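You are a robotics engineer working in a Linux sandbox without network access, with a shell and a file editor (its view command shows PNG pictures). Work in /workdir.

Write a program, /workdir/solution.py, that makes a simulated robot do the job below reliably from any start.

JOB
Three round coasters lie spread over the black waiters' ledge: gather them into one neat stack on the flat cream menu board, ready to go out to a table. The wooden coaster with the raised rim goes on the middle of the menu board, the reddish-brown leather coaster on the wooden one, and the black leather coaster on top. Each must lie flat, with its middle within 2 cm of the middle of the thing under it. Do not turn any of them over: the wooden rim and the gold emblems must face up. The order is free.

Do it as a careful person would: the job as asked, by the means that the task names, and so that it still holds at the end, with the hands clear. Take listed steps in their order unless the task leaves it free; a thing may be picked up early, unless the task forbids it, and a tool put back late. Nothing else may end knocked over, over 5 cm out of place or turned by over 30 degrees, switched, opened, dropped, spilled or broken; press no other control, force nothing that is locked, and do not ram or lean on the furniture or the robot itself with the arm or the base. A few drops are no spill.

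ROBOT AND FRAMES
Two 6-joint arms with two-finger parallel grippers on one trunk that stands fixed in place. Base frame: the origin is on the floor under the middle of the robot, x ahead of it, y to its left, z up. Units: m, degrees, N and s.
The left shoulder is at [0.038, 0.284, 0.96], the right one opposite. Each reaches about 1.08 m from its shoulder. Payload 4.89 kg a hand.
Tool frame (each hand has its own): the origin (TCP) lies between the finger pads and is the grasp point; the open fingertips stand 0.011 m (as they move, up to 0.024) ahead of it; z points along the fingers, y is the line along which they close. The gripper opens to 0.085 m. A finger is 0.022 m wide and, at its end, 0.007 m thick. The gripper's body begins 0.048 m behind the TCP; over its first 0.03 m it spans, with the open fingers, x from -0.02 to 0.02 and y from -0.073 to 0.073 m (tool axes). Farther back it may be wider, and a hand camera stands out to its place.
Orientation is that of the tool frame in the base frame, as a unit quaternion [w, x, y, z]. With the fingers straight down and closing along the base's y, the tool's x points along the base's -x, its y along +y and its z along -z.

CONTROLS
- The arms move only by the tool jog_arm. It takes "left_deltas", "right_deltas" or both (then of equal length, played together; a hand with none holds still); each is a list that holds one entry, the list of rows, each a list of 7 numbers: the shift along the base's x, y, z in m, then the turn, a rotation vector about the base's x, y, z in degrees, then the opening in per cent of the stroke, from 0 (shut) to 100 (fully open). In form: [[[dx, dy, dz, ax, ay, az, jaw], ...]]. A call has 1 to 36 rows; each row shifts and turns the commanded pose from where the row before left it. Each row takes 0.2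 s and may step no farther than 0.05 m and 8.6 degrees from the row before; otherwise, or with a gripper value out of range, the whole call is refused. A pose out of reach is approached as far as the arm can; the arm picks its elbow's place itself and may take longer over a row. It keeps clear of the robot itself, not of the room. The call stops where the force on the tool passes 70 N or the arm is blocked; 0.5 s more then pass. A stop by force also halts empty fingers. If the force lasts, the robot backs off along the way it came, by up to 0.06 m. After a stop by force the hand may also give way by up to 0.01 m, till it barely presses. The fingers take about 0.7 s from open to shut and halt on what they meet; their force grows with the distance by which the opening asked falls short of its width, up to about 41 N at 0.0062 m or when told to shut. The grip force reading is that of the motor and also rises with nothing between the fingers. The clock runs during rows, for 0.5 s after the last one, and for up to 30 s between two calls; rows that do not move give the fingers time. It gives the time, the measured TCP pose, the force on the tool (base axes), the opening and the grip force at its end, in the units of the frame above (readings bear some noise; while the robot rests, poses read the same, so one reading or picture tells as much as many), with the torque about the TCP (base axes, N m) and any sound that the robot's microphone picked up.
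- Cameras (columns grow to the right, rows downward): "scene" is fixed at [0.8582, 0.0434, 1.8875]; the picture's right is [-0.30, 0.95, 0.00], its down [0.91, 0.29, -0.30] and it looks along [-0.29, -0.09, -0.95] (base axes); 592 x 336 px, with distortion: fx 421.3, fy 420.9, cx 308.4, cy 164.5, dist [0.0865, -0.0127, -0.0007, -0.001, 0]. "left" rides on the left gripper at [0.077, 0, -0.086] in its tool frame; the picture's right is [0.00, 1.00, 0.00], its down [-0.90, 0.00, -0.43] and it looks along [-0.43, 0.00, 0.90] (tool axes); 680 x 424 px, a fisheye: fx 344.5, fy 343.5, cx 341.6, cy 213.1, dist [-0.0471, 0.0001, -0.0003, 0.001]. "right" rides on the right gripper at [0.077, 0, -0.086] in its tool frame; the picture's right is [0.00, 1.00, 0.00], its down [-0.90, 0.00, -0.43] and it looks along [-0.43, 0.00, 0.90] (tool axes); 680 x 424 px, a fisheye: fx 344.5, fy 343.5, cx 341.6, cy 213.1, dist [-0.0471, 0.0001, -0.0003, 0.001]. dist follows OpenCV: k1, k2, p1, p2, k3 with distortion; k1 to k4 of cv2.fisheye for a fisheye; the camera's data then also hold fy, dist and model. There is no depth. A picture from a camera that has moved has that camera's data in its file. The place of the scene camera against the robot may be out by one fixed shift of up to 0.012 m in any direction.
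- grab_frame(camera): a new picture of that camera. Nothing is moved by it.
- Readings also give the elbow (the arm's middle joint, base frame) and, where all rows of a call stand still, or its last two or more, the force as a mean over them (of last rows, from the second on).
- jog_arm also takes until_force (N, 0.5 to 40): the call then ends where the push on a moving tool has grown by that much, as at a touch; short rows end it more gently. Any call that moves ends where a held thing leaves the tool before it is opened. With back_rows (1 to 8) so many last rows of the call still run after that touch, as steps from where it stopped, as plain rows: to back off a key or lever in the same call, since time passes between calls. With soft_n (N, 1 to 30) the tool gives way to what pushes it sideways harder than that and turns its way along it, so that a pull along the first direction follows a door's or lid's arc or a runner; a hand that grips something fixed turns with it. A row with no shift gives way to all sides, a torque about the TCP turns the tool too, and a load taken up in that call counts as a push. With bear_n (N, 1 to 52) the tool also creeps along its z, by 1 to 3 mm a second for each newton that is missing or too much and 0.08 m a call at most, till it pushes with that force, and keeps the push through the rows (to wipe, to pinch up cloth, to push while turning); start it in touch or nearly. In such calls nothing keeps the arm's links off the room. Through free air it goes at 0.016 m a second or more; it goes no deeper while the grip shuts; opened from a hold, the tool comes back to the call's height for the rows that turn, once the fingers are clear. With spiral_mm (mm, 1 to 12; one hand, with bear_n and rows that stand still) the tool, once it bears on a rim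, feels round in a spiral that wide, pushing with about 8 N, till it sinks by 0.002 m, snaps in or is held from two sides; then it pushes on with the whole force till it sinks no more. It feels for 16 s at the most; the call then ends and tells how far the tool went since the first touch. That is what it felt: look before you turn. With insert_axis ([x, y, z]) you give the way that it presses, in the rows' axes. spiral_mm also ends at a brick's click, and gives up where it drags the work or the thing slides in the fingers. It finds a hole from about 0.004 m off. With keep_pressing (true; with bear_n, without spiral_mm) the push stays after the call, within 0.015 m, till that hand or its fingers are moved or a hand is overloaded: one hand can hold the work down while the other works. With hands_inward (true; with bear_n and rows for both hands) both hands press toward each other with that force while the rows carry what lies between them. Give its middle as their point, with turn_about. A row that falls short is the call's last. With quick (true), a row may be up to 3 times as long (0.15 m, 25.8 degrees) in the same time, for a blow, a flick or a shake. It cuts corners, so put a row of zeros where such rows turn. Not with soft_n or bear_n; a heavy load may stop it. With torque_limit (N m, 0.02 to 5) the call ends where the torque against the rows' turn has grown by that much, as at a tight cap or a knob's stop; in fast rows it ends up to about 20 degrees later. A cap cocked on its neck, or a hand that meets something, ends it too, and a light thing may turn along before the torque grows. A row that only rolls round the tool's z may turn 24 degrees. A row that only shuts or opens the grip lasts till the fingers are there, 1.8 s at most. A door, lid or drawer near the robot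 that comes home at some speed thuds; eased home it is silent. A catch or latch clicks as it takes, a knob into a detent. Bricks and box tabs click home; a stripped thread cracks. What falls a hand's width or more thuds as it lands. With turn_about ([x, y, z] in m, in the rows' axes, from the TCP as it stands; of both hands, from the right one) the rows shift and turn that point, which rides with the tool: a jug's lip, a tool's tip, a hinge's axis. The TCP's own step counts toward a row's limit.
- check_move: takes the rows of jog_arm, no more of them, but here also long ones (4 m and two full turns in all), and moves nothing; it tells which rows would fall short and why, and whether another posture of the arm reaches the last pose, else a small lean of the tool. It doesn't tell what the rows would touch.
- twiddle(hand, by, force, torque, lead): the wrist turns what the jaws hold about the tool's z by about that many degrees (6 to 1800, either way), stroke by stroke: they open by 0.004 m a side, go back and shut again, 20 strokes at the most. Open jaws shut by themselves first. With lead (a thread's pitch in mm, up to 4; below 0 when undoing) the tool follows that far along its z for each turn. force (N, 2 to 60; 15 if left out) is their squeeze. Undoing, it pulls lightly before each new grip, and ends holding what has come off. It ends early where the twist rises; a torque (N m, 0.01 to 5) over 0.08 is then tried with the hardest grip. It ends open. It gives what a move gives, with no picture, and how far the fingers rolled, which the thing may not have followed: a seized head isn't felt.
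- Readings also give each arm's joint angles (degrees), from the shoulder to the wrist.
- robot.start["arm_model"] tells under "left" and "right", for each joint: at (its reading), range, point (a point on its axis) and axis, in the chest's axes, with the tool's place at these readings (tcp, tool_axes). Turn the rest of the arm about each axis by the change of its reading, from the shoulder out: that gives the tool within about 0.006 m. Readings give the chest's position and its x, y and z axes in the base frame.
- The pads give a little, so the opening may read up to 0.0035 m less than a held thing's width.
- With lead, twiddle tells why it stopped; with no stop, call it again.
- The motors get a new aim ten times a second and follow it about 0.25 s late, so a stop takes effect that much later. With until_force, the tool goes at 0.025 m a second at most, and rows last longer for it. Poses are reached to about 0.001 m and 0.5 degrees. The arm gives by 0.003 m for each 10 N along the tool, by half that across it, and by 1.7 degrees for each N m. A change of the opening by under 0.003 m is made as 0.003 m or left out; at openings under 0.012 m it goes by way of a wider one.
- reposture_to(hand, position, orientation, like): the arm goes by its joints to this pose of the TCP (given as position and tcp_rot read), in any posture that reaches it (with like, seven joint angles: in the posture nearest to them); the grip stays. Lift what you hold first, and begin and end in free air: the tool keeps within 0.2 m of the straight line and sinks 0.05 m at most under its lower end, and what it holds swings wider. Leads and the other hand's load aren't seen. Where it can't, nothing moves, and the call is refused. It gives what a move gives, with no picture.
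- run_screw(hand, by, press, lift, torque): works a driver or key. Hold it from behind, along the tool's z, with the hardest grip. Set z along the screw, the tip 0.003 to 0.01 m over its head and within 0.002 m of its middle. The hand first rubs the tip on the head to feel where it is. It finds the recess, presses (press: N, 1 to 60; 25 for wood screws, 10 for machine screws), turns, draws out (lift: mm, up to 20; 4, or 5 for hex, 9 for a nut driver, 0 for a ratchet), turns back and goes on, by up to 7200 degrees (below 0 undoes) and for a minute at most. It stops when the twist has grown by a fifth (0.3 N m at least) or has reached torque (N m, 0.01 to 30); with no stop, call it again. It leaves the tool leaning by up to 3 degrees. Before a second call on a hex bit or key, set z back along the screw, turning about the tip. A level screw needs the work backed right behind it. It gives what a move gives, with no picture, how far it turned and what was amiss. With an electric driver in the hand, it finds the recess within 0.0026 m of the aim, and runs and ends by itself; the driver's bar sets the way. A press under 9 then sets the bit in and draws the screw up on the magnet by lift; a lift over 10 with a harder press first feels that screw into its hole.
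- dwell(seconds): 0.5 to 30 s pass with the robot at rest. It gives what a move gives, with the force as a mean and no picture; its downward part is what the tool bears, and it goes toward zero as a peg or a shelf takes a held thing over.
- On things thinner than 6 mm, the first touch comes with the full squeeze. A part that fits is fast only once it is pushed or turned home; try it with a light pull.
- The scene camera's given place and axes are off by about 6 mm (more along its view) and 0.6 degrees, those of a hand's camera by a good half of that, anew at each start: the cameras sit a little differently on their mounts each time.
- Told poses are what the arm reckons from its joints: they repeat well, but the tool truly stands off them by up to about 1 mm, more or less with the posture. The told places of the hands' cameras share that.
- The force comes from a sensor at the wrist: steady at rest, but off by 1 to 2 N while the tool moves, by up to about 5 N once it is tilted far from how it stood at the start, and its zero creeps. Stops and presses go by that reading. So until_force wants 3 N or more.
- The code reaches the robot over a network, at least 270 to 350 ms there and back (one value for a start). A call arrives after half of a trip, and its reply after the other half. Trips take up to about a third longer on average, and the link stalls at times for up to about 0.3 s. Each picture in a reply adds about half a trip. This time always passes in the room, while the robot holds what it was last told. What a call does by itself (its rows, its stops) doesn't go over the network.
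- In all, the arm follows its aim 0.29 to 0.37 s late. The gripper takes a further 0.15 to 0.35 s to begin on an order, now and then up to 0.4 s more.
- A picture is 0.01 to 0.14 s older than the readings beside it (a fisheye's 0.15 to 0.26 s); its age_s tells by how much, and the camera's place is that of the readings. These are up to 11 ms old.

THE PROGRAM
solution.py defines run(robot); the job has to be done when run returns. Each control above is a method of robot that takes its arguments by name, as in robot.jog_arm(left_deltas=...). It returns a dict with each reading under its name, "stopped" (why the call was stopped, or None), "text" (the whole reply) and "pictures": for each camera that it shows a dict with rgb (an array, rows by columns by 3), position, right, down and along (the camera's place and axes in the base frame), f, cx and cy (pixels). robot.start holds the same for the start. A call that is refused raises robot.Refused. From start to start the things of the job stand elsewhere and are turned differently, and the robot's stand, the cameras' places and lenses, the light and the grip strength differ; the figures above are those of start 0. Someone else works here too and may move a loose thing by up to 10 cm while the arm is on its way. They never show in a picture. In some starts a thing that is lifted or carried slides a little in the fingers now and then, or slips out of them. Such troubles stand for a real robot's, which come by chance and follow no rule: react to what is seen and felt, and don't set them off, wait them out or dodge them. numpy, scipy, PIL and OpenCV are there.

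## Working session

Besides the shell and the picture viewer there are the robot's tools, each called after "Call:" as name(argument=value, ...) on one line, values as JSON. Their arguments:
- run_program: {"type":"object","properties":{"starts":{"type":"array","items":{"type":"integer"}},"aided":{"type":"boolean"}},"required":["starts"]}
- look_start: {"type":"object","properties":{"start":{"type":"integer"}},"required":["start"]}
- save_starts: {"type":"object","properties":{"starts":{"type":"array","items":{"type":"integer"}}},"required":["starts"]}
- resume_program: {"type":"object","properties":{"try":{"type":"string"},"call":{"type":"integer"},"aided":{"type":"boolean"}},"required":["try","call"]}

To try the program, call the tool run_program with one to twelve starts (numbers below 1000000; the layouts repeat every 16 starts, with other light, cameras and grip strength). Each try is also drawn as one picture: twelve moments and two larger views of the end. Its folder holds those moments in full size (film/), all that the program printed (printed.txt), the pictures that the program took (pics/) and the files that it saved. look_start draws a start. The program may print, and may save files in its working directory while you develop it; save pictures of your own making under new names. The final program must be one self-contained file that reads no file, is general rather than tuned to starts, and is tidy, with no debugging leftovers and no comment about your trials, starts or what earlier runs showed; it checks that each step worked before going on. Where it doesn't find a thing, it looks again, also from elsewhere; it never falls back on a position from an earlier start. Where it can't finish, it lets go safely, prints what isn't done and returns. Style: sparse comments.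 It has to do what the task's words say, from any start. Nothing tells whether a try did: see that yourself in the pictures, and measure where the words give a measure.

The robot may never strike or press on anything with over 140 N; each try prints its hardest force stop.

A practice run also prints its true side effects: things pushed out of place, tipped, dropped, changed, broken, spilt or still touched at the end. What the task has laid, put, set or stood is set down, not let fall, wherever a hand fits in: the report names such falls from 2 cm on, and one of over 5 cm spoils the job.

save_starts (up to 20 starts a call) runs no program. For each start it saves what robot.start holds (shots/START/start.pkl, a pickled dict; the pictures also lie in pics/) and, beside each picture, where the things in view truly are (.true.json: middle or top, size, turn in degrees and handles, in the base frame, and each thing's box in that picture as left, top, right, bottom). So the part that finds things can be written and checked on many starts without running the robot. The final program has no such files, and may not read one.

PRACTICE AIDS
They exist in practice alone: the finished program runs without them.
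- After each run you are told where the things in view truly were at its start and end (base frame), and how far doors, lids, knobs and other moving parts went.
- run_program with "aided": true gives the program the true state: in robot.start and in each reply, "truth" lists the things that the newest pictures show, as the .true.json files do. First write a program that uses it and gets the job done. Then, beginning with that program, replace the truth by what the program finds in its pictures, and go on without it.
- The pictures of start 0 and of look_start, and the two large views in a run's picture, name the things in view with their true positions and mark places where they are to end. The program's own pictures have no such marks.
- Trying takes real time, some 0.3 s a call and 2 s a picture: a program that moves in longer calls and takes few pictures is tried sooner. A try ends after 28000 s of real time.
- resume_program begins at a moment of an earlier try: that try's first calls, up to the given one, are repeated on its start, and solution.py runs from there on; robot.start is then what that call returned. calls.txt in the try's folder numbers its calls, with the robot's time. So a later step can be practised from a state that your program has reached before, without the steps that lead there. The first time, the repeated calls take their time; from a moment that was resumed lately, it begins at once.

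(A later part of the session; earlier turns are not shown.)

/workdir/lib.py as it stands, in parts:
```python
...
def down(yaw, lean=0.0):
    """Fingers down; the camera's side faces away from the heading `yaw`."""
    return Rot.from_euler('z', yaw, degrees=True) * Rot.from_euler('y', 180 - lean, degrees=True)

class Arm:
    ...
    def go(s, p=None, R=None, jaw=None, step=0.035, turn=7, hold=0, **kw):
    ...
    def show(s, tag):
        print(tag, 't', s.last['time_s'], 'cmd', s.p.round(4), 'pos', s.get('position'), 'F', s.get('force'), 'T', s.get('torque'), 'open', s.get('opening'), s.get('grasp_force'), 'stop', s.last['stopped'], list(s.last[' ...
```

```bash
cd /workdir; ls runs/002_start0 runs/002_start0/pics runs/002_start0/film; cut -c1-260 runs/002_start0/printed.txt | grep -v '^\[{' ; cat runs/002_start0/calls.txt | cut -c1-200
```

```text
runs/002_start0:
calls.txt
film
film.png
pics
printed.txt
solution.py

runs/002_start0/film:
00_0s.png
01_7s.png
02_13s.png
03_13s.png
04_18s.png
05_24s.png
06_31s.png
07_38s.png
08_47s.png
09_47s.png
10_48s.png
11_48s.png

runs/002_start0/pics:
000_left.json
000_left.png
000_right.json
000_right.png
000_scene.json
000_scene.png
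002_right.json
002_right.png
004_right.json
004_right.png
018_left.json
018_left.png
020_left.json
020_left.png
025_left.json
025_left.png
028_left.json
028_left.png
030_left.json
030_left.png
033_left.json
033_left.png
034_scene.json
034_scene.png
look t 2.2 cmd [ 0.74 -0.24  1.08] pos [ 0.7399 -0.2406  1.0807] F [-0.4 -0.5  0.5] T [ 0.08 -0.05 -0.01] open 0.0852 0.1 stop None []
time_s: 2.2
left_position: [0.5193, 0.2097, 1.1747]
left_tcp_rot: [0.0, 0.0, 1.0, 0.0]
left_force: [-0.2, 0.0, 0.3]
left_torque: [-0.02, -0.03, 0.01]
left_opening: 0.0852
left_grasp_force: 0.0
left_joint angles: [9.2, -0.4, 0.0, 85.8, 85.4, 90.0, 9.2]
left_elbow: [0.0561, 0.4141, 1.3851]
right_position: [0.7399, -0.2406, 1.0807]
right_tcp_rot: [-0.001, 0.0, 1.0, 0.0]
right_force: [-0.4, -0.5, 0.5]
right_torque: [0.08, -0.05, -0.01]
right_opening: 0.0852
right_grasp_force: 0.1
right_joint angles: [3.8, 27.9, 0.0, 63.9, 91.8, 90.0, 3.7]
right_elbow: [0.2581, -0.4001, 1.3361]
right joints allow a turn about the tool's z of: [170.0, -170.0]
chest position: [-0.0002, 0.0001, 0.96]
chest axes: [[1.0, 0.0001, 0.0002], [-0.0001, 1.0, -0.0001], [-0.0002, 0.0001, 1.0]]
look t 4.3 cmd [ 0.76 -0.24  1.01] pos [ 0.76   -0.2405  1.0104] F [-0.5  0.   0.3] T [-0.01 -0.07  0.  ] open 0.0852 0.1 stop None []
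shut t 6.9 cmd [ 0.795 -0.23   1.01 ] pos [ 0.7947 -0.2303  1.0101] F [-0.2 -0.3 -0.7] T [ 0.04 -0.02 -0.01] open 0.0 33.2 stop None []
touch floor t 10.4 cmd [ 0.7947 -0.2303  0.9909] pos [ 0.7947 -0.2303  0.9909] F [-0.3 -0.4  0.8] T [0.05 0.   0.01] open 0.0 33.3 stop stopped in row 13 (right hand): the force on the tool changed by as much as was asked; the commanded pose now lies on the ro
time_s: 10.4
left_position: [0.5196, 0.2096, 1.1745]
left_tcp_rot: [0.0, 0.0, 1.0, 0.0]
left_force: [0.0, 0.1, -0.2]
left_torque: [-0.03, 0.01, -0.02]
left_opening: 0.0852
left_grasp_force: 0.0
left_joint angles: [9.2, -0.4, 0.0, 85.8, 85.4, 90.0, 9.2]
left_elbow: [0.0561, 0.4141, 1.3851]
right_position: [0.7947, -0.2303, 0.9909]
right_tcp_rot: [-0.002, 0.0, 1.0, -0.001]
right_force: [-0.3, -0.4, 0.8]
right_torque: [0.05, 0.0, 0.01]
right_opening: 0.0
right_grasp_force: 33.3
right_joint angles: [4.3, 37.8, 0.0, 61.3, 99.0, 90.1, 4.4]
right_elbow: [0.319, -0.3931, 1.296]
right joints allow a turn about the tool's z of: [170.0, -180.0]
chest position: [-0.0, 0.0, 0.96]
chest axes: [[1.0, 0.0, 0.0], [0.0, 1.0, 0.0], [0.0, 0.0, 1.0]]
stopped in row 13 (right hand): the force on the tool changed by as much as was asked; the commanded pose now lies on the row's line, as far along as the tool got
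up t 11.5 cmd [ 0.795 -0.23   1.01 ] pos [ 0.7954 -0.2299  1.0096] F [ 0.2 -0.8 -1.1] T [ 0.12  0.04 -0.01] open 0.0 33.6 stop None []
up t 13.3 cmd [ 0.7  -0.18  1.01] pos [ 0.6997 -0.18    1.0093] F [ 0.4 -0.6  0. ] T [0.08 0.07 0.  ] open 0.0 33.6 stop None []
up t 14.6 cmd [ 0.72  -0.155  1.   ] pos [ 0.7198 -0.1552  0.9997] F [-0.4 -0.4  0. ] T [ 0.08 -0.06  0.  ] open 0.0 33.3 stop None []
touch ledge t 18.3 cmd [ 0.7207 -0.1549  0.9781] pos [ 0.7207 -0.1549  0.9781] F [ 0.2 -0.3  0.3] T [0.05 0.03 0.01] open 0.0 33.4 stop stopped in row 14 (right hand): the force on the tool changed by as much as was asked; the commanded pose now lies on the ro
up t 20.2 cmd [ 0.72  -0.155  1.1  ] pos [ 0.7198 -0.1554  1.0994] F [-0.2 -0.2 -0.6] T [ 0.03 -0.02  0.  ] open 0.0848 0.0 stop None []
up t 22.7 cmd [ 0.53 -0.3   1.18] pos [ 0.5298 -0.2996  1.1798] F [ 0.2  0.2 -0.3] T [-0.01  0.04  0.  ] open 0.0848 0.1 stop None []
above t 24.4 cmd [0.535 0.166 1.05 ] pos [0.535  0.1662 1.0502] F [ 0.1 -0.1  0.4] T [0.   0.01 0.02] open 0.0852 0.0 stop None []
above t 26.5 cmd [0.54  0.166 0.975] pos [0.5399 0.1666 0.9748] F [0.2 0.2 0.3] T [-0.02  0.02 -0.01] open 0.0852 0.0 stop None []
touch t 31.3 cmd [0.5403 0.1656 0.961 ] pos [0.5403 0.1656 0.961 ] F [0.1 0.1 0.8] T [-0.02  0.02  0.02] open 0.0852 0.2 stop stopped in row 17 (left hand): the force on the tool changed by as much as was asked; the commanded pose now lies on the row's line, a
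time_s: 31.3
left_position: [0.5403, 0.1656, 0.961]
left_tcp_rot: [0.0, 0.0, 1.0, 0.0]
left_force: [0.1, 0.1, 0.8]
left_torque: [-0.02, 0.02, 0.02]
left_opening: 0.0852
left_grasp_force: 0.2
left_joint angles: [13.6, 10.3, 0.0, 106.2, 116.5, 90.0, 13.6]
left_elbow: [0.1321, 0.3951, 1.3779]
right_position: [0.5302, -0.2993, 1.1799]
right_tcp_rot: [-0.001, 0.0, 1.0, -0.001]
right_force: [0.2, 0.0, -0.1]
right_torque: [0.0, 0.02, 0.0]
right_opening: 0.0848
right_grasp_force: 0.0
right_joint angles: [-1.6, -3.1, 0.0, 87.6, 84.4, 90.1, -1.5]
right_elbow: [0.0369, -0.4121, 1.3839]
left joints allow a turn about the tool's z of: [180.0, -160.0]
chest position: [-0.0, 0.0, 0.96]
chest axes: [[1.0, 0.0, 0.0], [0.0, 1.0, 0.0], [0.0, 0.0, 1.0]]
stopped in row 17 (left hand): the force on the tool changed by as much as was asked; the commanded pose now lies on the row's line, as far along as the tool got
free t 32.8 cmd [0.5403 0.1656 0.9625] pos [0.5402 0.1656 0.962 ] F [0.2 0.2 0.1] T [-0.03  0.    0.02] open 0.0852 0.0 stop None []
push t 35.1 cmd [0.5603 0.1656 0.9625] pos [0.5598 0.1658 0.9622] F [-0.1  0.2  0. ] T [-0.04 -0.02  0.  ] open 0.0852 0.0 stop None []
grip t 38.0 cmd [0.5603 0.1656 0.9625] pos [0.5606 0.1659 0.9633] F [-0.1  0.1  2.2] T [ 0.05 -0.04  0.03] open 0.0808 18.6 stop None []
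lift t 40.9 cmd [0.5603 0.1656 0.9925] pos [0.56   0.1658 0.9922] F [-0.2  0.  -0.9] T [-0.01 -0.05 -0.01] open 0.0808 18.4 stop None []
dwell t 47.2 cmd [0.5603 0.1656 0.9925] pos [0.56   0.1658 0.9921] F [ 0.   0.2 -0.7] T [-0.05 -0.03 -0.01] open 0.0808 18.2 stop None []
1 2.2 s jog_arm
2 2.6 s grab_frame
3 4.3 s jog_arm
4 4.7 s grab_frame
5 6.9 s jog_arm
6 10.4 s jog_arm
7 11.5 s jog_arm
8 13.3 s jog_arm
9 14.6 s jog_arm
10 18.3 s jog_arm
11 20.2 s jog_arm
12 22.7 s jog_arm
13 24.4 s jog_arm
14 24.8 s grab_frame
15 26.5 s jog_arm
16 26.9 s grab_frame
17 31.3 s jog_arm
18 32.8 s jog_arm
19 35.1 s jog_arm
20 35.4 s grab_frame
21 38.0 s jog_arm
22 38.4 s grab_frame
23 40.9 s jog_arm
24 41.2 s grab_frame
25 47.2 s dwell
26 47.6 s grab_frame
27 48.1 s grab_frame
```

View /workdir/runs/002_start0/film.png

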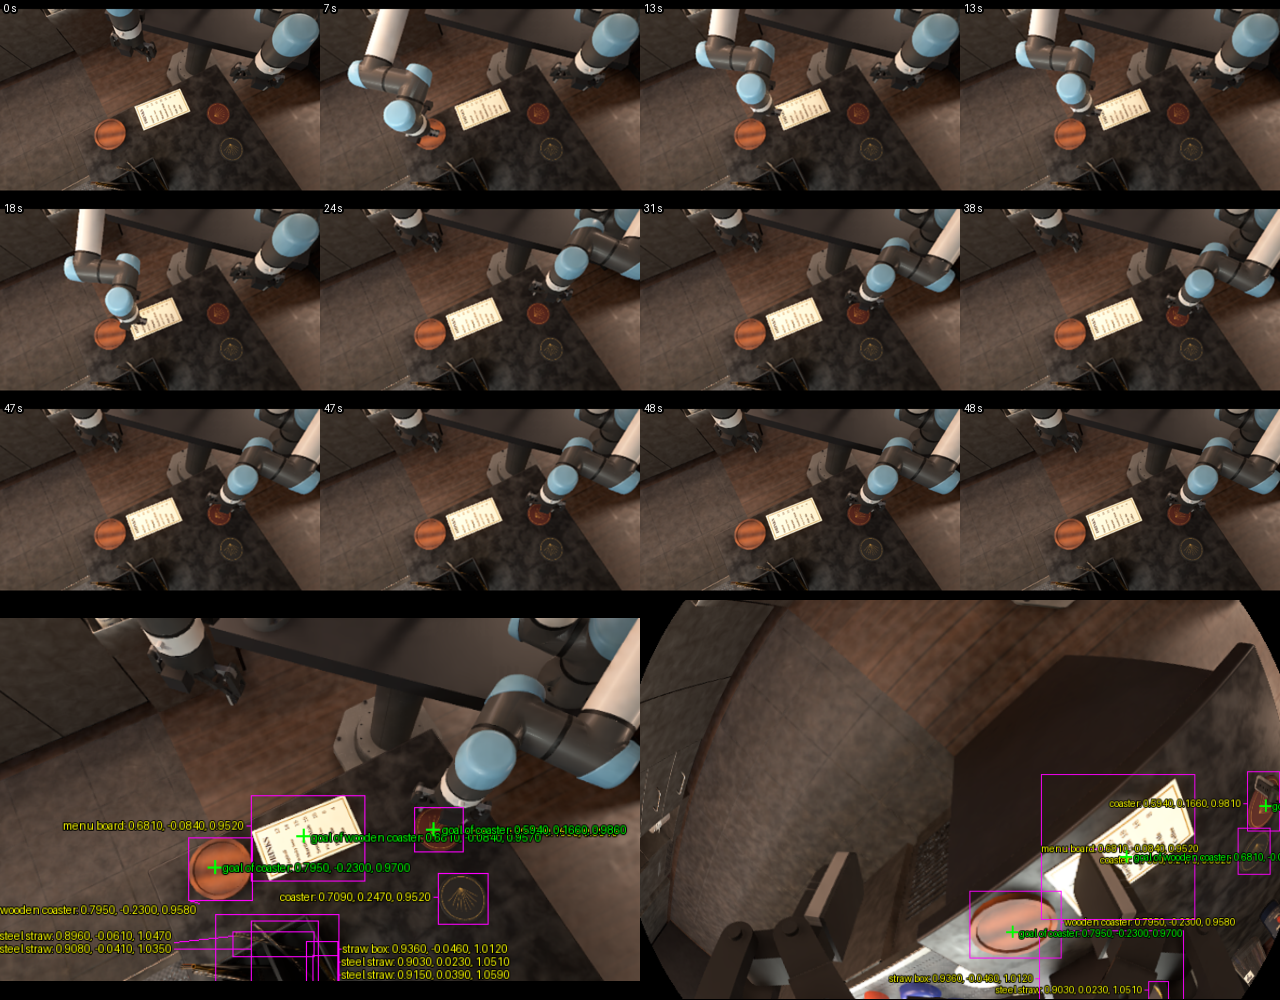

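```bash
cd /workdir; cat > mont.py <<'EOF'
import sys
from PIL import Image, ImageDraw
out, cols, *fs = sys.argv[1:]
cols=int(cols)
ims=[Image.open(f).convert('RGB') for f in fs]
w=max(i.width for i in ims); h=max(i.height for i in ims)
W=Image.new('RGB',(w*cols,h*((len(ims)+cols-1)//cols)))
for k,(im,f) in enumerate(zip(ims,fs)):
    ImageDraw.Draw(im).text((5,5),f[-34:],fill='yellow')
    W.paste(im,(w*(k%cols),h*(k//cols)))
W.save(out)
EOF
P=runs/002_start0/pics; python3 mont.py v/m.png 2 $P/002_right.png $P/004_right.png $P/018_left.png $P/020_left.png $P/025_left.png $P/033_left.png
```

```text
(no output)
```

View /workdir/v/m.png

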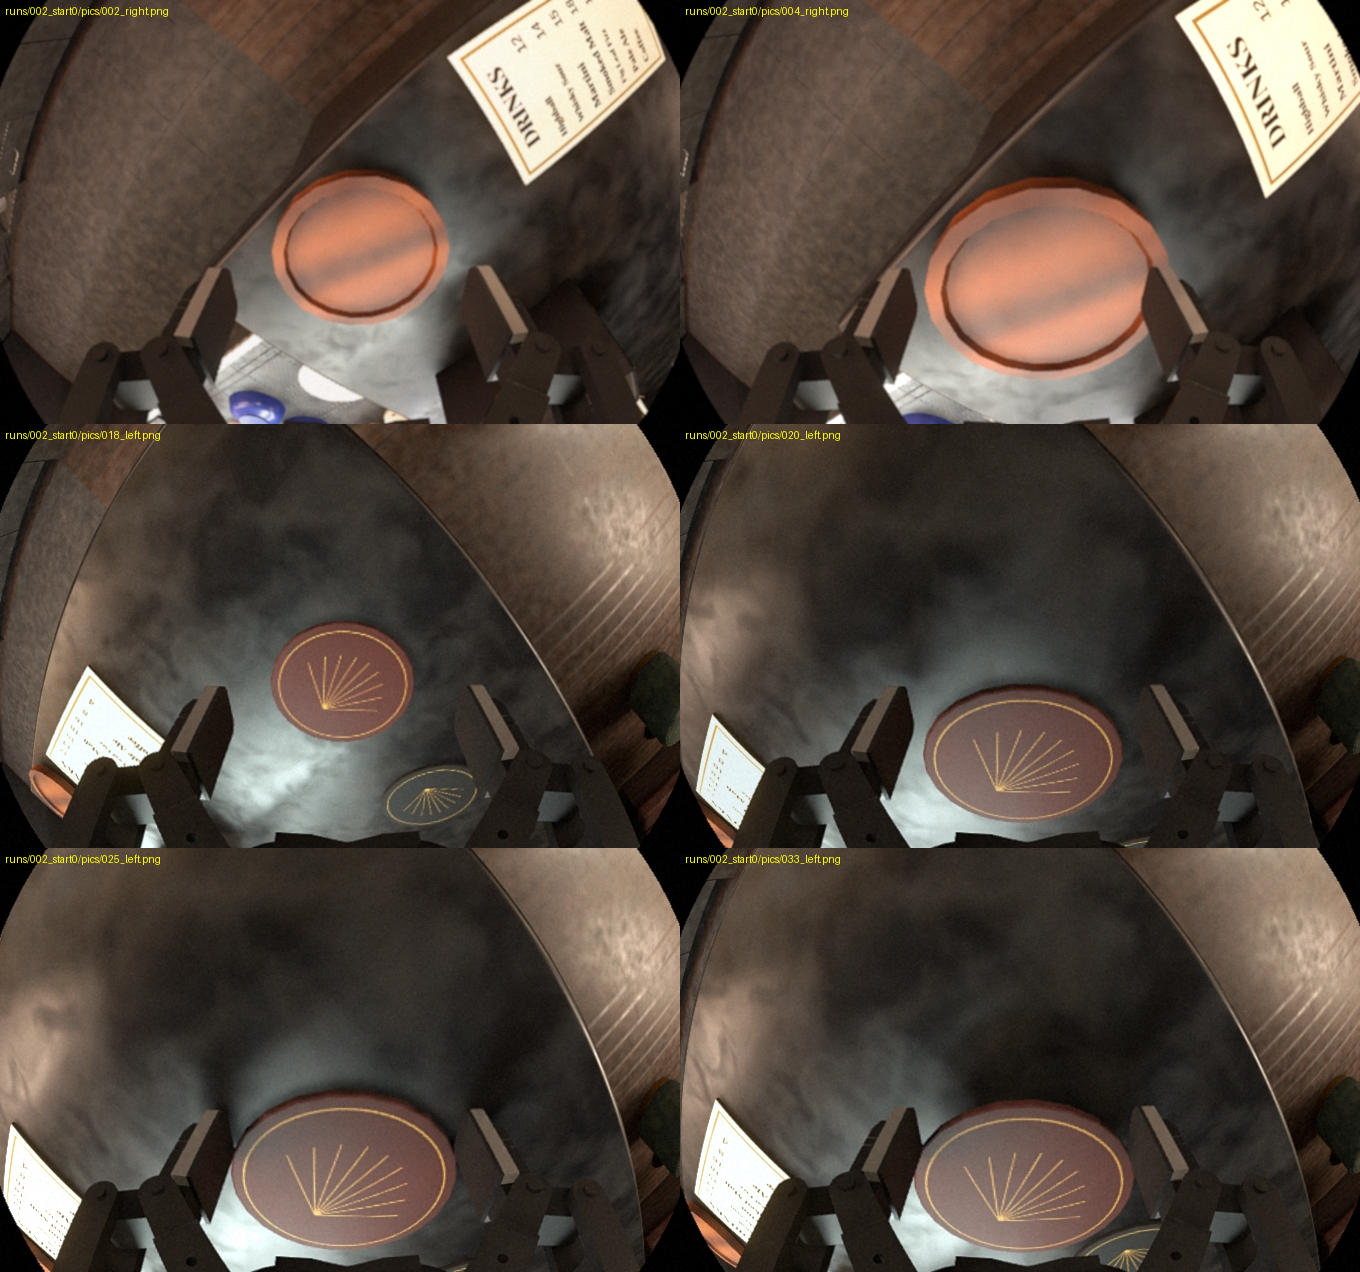

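```bash
cd /workdir; cat > e2.py <<'EOF'
def find(robot, name):
    return [np.array(t['centre']) for t in robot.grab_frame(camera='scene')['truth'] if t['name'] == name]
def run(robot):
    L, Rr = Arm(robot, 'left'), Arm(robot, 'right')
    c = np.array([0.795, -0.23, 0.95])
    Rr.go(c + [0, 0, 0.055], down(90), jaw=0, hold=4); Rr.show('shut')
    for dx in (0, -0.02, -0.035, -0.045, -0.055, -0.063, -0.075):
        Rr.go(c + [dx, 0, 0.05])
        Rr.go(c + [dx, 0, 0.01], until_force=4, step=0.002); Rr.show('touch %.3f' % dx)
        Rr.go(c + [dx, 0, 0.05])
    Rr.go(c + [-0.08, 0, 0.08], down(0), jaw=100)
    print(find(robot, 'wooden coaster'))
    u = np.array([np.cos(np.radians(-50)), np.sin(np.radians(-50)), 0])
    Rr.go(c - 0.068 * u + [0, 0, 0.04], down(-50))
    Rr.go(c - 0.068 * u + [0, 0, 0.016]); Rr.show('low')
    Rr.go(Rr.p + u * 0.016, step=0.003); Rr.show('push')
    print([t for t in robot.grab_frame(camera='right')['truth'] if 'wood' in t['name']])
    Rr.go(jaw=92, hold=4); Rr.show('grip')
    print([t for t in robot.grab_frame(camera='right')['truth'] if 'wood' in t['name']])
    Rr.go(Rr.p + [0, 0, 0.015], step=0.005); Rr.show('lift')
    print([t for t in robot.grab_frame(camera='right')['truth'] if 'wood' in t['name']])
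    Rr.last = robot.dwell(seconds=5); Rr.show('dwell')
    print([t for t in robot.grab_frame(camera='right')['truth'] if 'wood' in t['name']])
EOF
cat lib.py e2.py > solution.py
```

```text
(no output)
```

Call:
run_program(starts=[0], aided=true)

```text
start 0: the program ran to its end; ended at 61 s after 34 calls; force stops 0; side effects: none; picture: runs/003_start0/film.png
truly, at the start (base frame, m): wooden coaster middle [0.795, -0.23, 0.958], turned -62.0 degrees; menu board middle [0.634, -0.062, 0.952], turned -140.0 degrees; coaster middle [0.585, 0.166, 0.952], turned 50.0 degrees; coaster middle [0.709, 0.247, 0.952], turned -63.0 degrees; steel straw middle [0.896, -0.061, 1.047], turned -18.0 degrees; steel straw middle [0.908, -0.041, 1.035], turned -50.0 degrees; steel straw middle [0.949, -0.117, 1.047], turned -140.0 degrees; steel straw middle [0.903, 0.023, 1.051], turned -42.0 degrees; steel straw middle [0.915, 0.039, 1.059], turned -46.0 degrees; steel straw middle [0.959, -0.128, 1.06], turned -41.0 degrees
truly, at the end (base frame, m): wooden coaster middle [0.796, -0.234, 0.958], turned -61.0 degrees; menu board middle [0.634, -0.062, 0.952], turned -140.0 degrees; coaster middle [0.585, 0.166, 0.952], turned 50.0 degrees; coaster middle [0.709, 0.247, 0.952], turned -63.0 degrees; steel straw middle [0.896, -0.061, 1.047], turned -18.0 degrees; steel straw middle [0.949, -0.117, 1.047], turned -140.0 degrees; steel straw middle [0.908, -0.041, 1.035], turned -50.0 degrees; steel straw middle [0.959, -0.128, 1.06], turned -41.0 degrees; straw box middle [0.936, -0.046, 1.012], turned -45.0 degrees; steel straw middle [0.965, -0.094, 1.039], turned -9.0 degrees; steel straw middle [0.97, -0.057, 1.036], turned -37.0 degrees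; steel straw middle [0.903, 0.023, 1.051], turned -42.0 degrees; steel straw middle [1.007, -0.08, 1.059], turned -45.0 degrees; steel straw middle [0.915, 0.039, 1.059], turned -46.0 degrees
0.9909] pos [ 0.75   -0.2297  0.9909] F [0.  0.  0.6] T [0.   0.01 0.01] open 0.0 30.9 stop stopped in row 7 (right hand): the force on the tool changed by as much as was asked; the commanded pose now lies on the row's line, as far along as the tool got []
touch -0.055 t 26.4 cmd [ 0.7404 -0.2297  0.9911] pos [ 0.7404 -0.2297  0.9911] F [-0.1 -0.5  0. ] T [ 0.08 -0.01  0.01] open 0.0 31.2 stop stopped in row 7 (right hand): the force on the tool changed by as much as was asked; the commanded pose now lies on the row's line, as far along as the tool got []
touch -0.063 t 31.1 cmd [ 0.7317 -0.2308  0.9909] pos [ 0.7317 -0.2308  0.9909] F [-0.3  0.   0.2] T [-0.01 -0.04  0.  ] open 0.0 30.8 stop stopped in row 7 (right hand): the force on the tool changed by as much as was asked; the commanded pose now lies on the row's line, as far along as the tool got []
touch -0.075 t 37.5 cmd [ 0.7203 -0.2296  0.9739] pos [ 0.7203 -0.2296  0.9739] F [-0.1  0.1  0.8] T [0.   0.01 0.  ] open 0.0 31.2 stop stopped in row 16 (right hand): the force on the tool changed by as much as was asked; the commanded pose now lies on the row's line, as far along as the tool got []
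[array([ 0.796, -0.23 ,  0.958])]
low t 46.4 cmd [ 0.7513 -0.1779  0.966 ] pos [ 0.7499 -0.1779  0.9662] F [ 0.3 -0.3  0. ] T [0.05 0.04 0.01] open 0.0852 0.1 stop None []
push t 48.6 cmd [ 0.7616 -0.1902  0.966 ] pos [ 0.7605 -0.1903  0.966 ] F [-0.1  0.  -0.3] T [ 0.   -0.01  0.01] open 0.0852 0.2 stop None []
[{'name': 'wooden coaster', 'centre': [0.796, -0.231, 0.958], 'size': [0.122, 0.122, 0.017], 'yaw': -62.0, 'tilt': 0, 'foot_top_z': [0.95, 0.967]}]
grip t 51.2 cmd [ 0.7616 -0.1902  0.966 ] pos [ 0.7604 -0.1902  0.9662] F [-0.2 -0.2 -0.1] T [ 0.06 -0.04  0.01] open 0.0784 0.3 stop None []
[{'name': 'wooden coaster', 'centre': [0.796, -0.234, 0.958], 'size': [0.122, 0.122, 0.017], 'yaw': -61.0, 'tilt': 0, 'foot_top_z': [0.95, 0.967]}]
lift t 53.5 cmd [ 0.7616 -0.1902  0.981 ] pos [ 0.7604 -0.19    0.9806] F [ 0.6 -0.4 -0.4] T [ 0.05  0.09 -0.01] open 0.0784 0.0 stop None []
[{'name': 'wooden coaster', 'centre': [0.796, -0.234, 0.958], 'size': [0.122, 0.122, 0.017], 'yaw': -61.0, 'tilt': 0, 'foot_top_z': [0.95, 0.967]}]
dwell t 59.9 cmd [ 0.7616 -0.1902  0.981 ] pos [ 0.7604 -0.1899  0.9806] F [ 0.2 -0.7 -0.4] T [0.1  0.03 0.  ] open 0.0784 0.0 stop None []
[{'name': 'wooden coaster', 'centre': [0.796, -0.234, 0.958], 'size': [0.122, 0.122, 0.017], 'yaw': -61.0, 'tilt': 0, 'foot_top_z': [0.95, 0.967]}]
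```

```bash
cd /workdir; cut -c1-260 $(ls -d runs/* | tail -1)/printed.txt
```

```text
shut t 4.2 cmd [ 0.795 -0.23   1.005] pos [ 0.7954 -0.2306  1.0051] F [-0.7 -0.4 -0.1] T [ 0.06 -0.11  0.  ] open 0.0 31.5 stop None []
touch 0.000 t 7.7 cmd [ 0.7951 -0.2307  0.9911] pos [ 0.7951 -0.2307  0.9911] F [-0.7  0.1  2. ] T [-0.03  0.02 -0.01] open 0.0 30.4 stop stopped in row 8 (right hand): the force on the tool changed by as much as was asked; the commanded pose now lies on the r
touch -0.020 t 12.4 cmd [ 0.7752 -0.2293  0.9909] pos [ 0.7752 -0.2293  0.9909] F [ 0.  -0.4  0.3] T [0.05 0.03 0.  ] open 0.0 31.0 stop stopped in row 7 (right hand): the force on the tool changed by as much as was asked; the commanded pose now lies on the ro
touch -0.035 t 17.1 cmd [ 0.76   -0.2305  0.991 ] pos [ 0.76   -0.2305  0.991 ] F [ 0.  -0.3  0.6] T [0.05 0.04 0.01] open 0.0 30.9 stop stopped in row 8 (right hand): the force on the tool changed by as much as was asked; the commanded pose now lies on the ro
touch -0.045 t 21.8 cmd [ 0.75   -0.2297  0.9909] pos [ 0.75   -0.2297  0.9909] F [0.  0.  0.6] T [0.   0.01 0.01] open 0.0 30.9 stop stopped in row 7 (right hand): the force on the tool changed by as much as was asked; the commanded pose now lies on the row's
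touch -0.055 t 26.4 cmd [ 0.7404 -0.2297  0.9911] pos [ 0.7404 -0.2297  0.9911] F [-0.1 -0.5  0. ] T [ 0.08 -0.01  0.01] open 0.0 31.2 stop stopped in row 7 (right hand): the force on the tool changed by as much as was asked; the commanded pose now lies on the
touch -0.063 t 31.1 cmd [ 0.7317 -0.2308  0.9909] pos [ 0.7317 -0.2308  0.9909] F [-0.3  0.   0.2] T [-0.01 -0.04  0.  ] open 0.0 30.8 stop stopped in row 7 (right hand): the force on the tool changed by as much as was asked; the commanded pose now lies on the
touch -0.075 t 37.5 cmd [ 0.7203 -0.2296  0.9739] pos [ 0.7203 -0.2296  0.9739] F [-0.1  0.1  0.8] T [0.   0.01 0.  ] open 0.0 31.2 stop stopped in row 16 (right hand): the force on the tool changed by as much as was asked; the commanded pose now lies on the r
[array([ 0.796, -0.23 ,  0.958])]
low t 46.4 cmd [ 0.7513 -0.1779  0.966 ] pos [ 0.7499 -0.1779  0.9662] F [ 0.3 -0.3  0. ] T [0.05 0.04 0.01] open 0.0852 0.1 stop None []
push t 48.6 cmd [ 0.7616 -0.1902  0.966 ] pos [ 0.7605 -0.1903  0.966 ] F [-0.1  0.  -0.3] T [ 0.   -0.01  0.01] open 0.0852 0.2 stop None []
[{'name': 'wooden coaster', 'centre': [0.796, -0.231, 0.958], 'size': [0.122, 0.122, 0.017], 'yaw': -62.0, 'tilt': 0, 'foot_top_z': [0.95, 0.967]}]
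grip t 51.2 cmd [ 0.7616 -0.1902  0.966 ] pos [ 0.7604 -0.1902  0.9662] F [-0.2 -0.2 -0.1] T [ 0.06 -0.04  0.01] open 0.0784 0.3 stop None []
[{'name': 'wooden coaster', 'centre': [0.796, -0.234, 0.958], 'size': [0.122, 0.122, 0.017], 'yaw': -61.0, 'tilt': 0, 'foot_top_z': [0.95, 0.967]}]
lift t 53.5 cmd [ 0.7616 -0.1902  0.981 ] pos [ 0.7604 -0.19    0.9806] F [ 0.6 -0.4 -0.4] T [ 0.05  0.09 -0.01] open 0.0784 0.0 stop None []
[{'name': 'wooden coaster', 'centre': [0.796, -0.234, 0.958], 'size': [0.122, 0.122, 0.017], 'yaw': -61.0, 'tilt': 0, 'foot_top_z': [0.95, 0.967]}]
dwell t 59.9 cmd [ 0.7616 -0.1902  0.981 ] pos [ 0.7604 -0.1899  0.9806] F [ 0.2 -0.7 -0.4] T [0.1  0.03 0.  ] open 0.0784 0.0 stop None []
[{'name': 'wooden coaster', 'centre': [0.796, -0.234, 0.958], 'size': [0.122, 0.122, 0.017], 'yaw': -61.0, 'tilt': 0, 'foot_top_z': [0.95, 0.967]}]
```

```bash
cd /workdir; cat > vis.py <<'EOF'
import numpy as np, cv2, pickle, json
def project(pic, pts):
    d = np.asarray(pts, float) - pic['position']
    x, y, z = d @ pic['right'], d @ pic['down'], d @ pic['along']
    k = pic['dist']
    if pic['model'] == 'fisheye':
        r = np.hypot(x, y) + 1e-12
        t = np.arctan2(r, z)
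        s = t * (1 + k[0] * t**2 + k[1] * t**4 + k[2] * t**6 + k[3] * t**8) / r
        a, b, ok = x * s, y * s, t < 1.12
    else:
        zz = np.maximum(z, 1e-6)
        x, y = x / zz, y / zz
        r2 = x * x + y * y
        s = 1 + k[0] * r2 + k[1] * r2**2 + k[4] * r2**3
        a = x * s + 2 * k[2] * x * y + k[3] * (r2 + 2 * x * x)
        b = y * s + k[2] * (r2 + 2 * y * y) + 2 * k[3] * x * y
        ok = (z > 0) & (r2 < 1.5)
    u, v = pic['cx'] + pic['f'] * a, pic['cy'] + pic['fy'] * b
    h, w = pic['rgb'].shape[:2]
    return u, v, ok & (u >= 0) & (u <= w - 1) & (v >= 0) & (v <= h - 1)
def ortho(pic, z, x0=0.3, x1=1.2, y0=-0.5, y1=0.6, res=0.002):
    X, Y = np.meshgrid(np.arange(x1, x0, -res), np.arange(y1, y0, -res), indexing='ij')
    u, v, ok = project(pic, np.stack([X, Y, np.full_like(X, z)], -1))
    im = cv2.remap(pic['rgb'], u.astype(np.float32), v.astype(np.float32), cv2.INTER_LINEAR)
    im[~ok] = 0
    return im
def load(s): return pickle.load(open(f'shots/{s}/start.pkl', 'rb'))
def truth(s):
    out = {}
    for c in ['scene', 'left', 'right']:
        for t in json.load(open(f'shots/{s}/pics/000_{c}.true.json'))['things']:
            out[(t['name'], tuple(t['centre']))] = t
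    return list(out.values())
EOF
python3 -c "
from vis import *
for g in range(2):
    ims=[]
    for s in range(g*8,g*8+8):
        im=ortho(load(s)['pictures']['scene'],0.952)
        im=(255*(im/255.)**0.7).astype(np.uint8)
        for t in truth(s):
            c=t['centre']; cv2.drawMarker(im,(int((0.6-c[1])/0.002),int((1.2-c[0])/0.002)),(0,255,0),0,8)
        cv2.putText(im,str(s),(5,20),0,0.7,(255,255,0),2)
        ims.append(im)
    ims.append(ims[0]*0)
    cv2.imwrite(f'v/o{g}.png',np.vstack([np.hstack(ims[i*3:i*3+3]) for i in range(3)])[...,::-1])
for s in (0,10,11,12):
    print(s)
    for t in truth(s):
        if 'straw' in t['name']: print('  ',t['name'],t['centre'],t['yaw'],t['tilt'],t['foot_top_z'])
"
```

```text
0
   steel straw [0.896, -0.061, 1.047] -18.0 33 [0.954, 1.139]
   steel straw [0.908, -0.041, 1.035] -50.0 42 [0.954, 1.116]
   steel straw [0.949, -0.117, 1.047] -140.0 35 [0.954, 1.14]
   steel straw [0.903, 0.023, 1.051] -42.0 26 [0.955, 1.147]
   steel straw [0.915, 0.039, 1.059] -46.0 21 [0.954, 1.163]
   steel straw [0.959, -0.128, 1.06] -41.0 15 [0.955, 1.165]
10
   steel straw [0.902, 0.123, 1.059] -46.0 21 [0.954, 1.163]
   steel straw [0.89, 0.107, 1.051] -42.0 26 [0.955, 1.147]
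   steel straw [0.895, 0.044, 1.035] -50.0 42 [0.954, 1.116]
   steel straw [0.882, 0.023, 1.047] -18.0 33 [0.954, 1.139]
11
   steel straw [0.882, -0.047, 1.047] -18.0 33 [0.954, 1.139]
   steel straw [0.901, 0.053, 1.059] -46.0 21 [0.954, 1.163]
   steel straw [0.889, 0.037, 1.051] -42.0 26 [0.955, 1.147]
   steel straw [0.894, -0.026, 1.035] -50.0 42 [0.954, 1.116]
   steel straw [0.935, -0.102, 1.047] -140.0 35 [0.954, 1.14]
   steel straw [0.945, -0.113, 1.06] -41.0 15 [0.955, 1.165]
   straw box [0.921, -0.032, 1.012] -45.0 0 [0.95, 1.075]
   steel straw [0.951, -0.08, 1.039] -9.0 40 [0.955, 1.124]
12
   steel straw [0.921, -0.129, 1.047] -18.0 33 [0.954, 1.139]
   steel straw [0.933, -0.108, 1.035] -50.0 42 [0.954, 1.116]
   steel straw [0.929, -0.045, 1.051] -42.0 26 [0.955, 1.147]
   steel straw [0.974, -0.184, 1.047] -140.0 35 [0.954, 1.14]
   steel straw [0.984, -0.195, 1.06] -41.0 15 [0.955, 1.165]
   steel straw [0.941, -0.029, 1.059] -46.0 21 [0.954, 1.163]
   straw box [0.961, -0.114, 1.012] -45.0 0 [0.95, 1.075]
```

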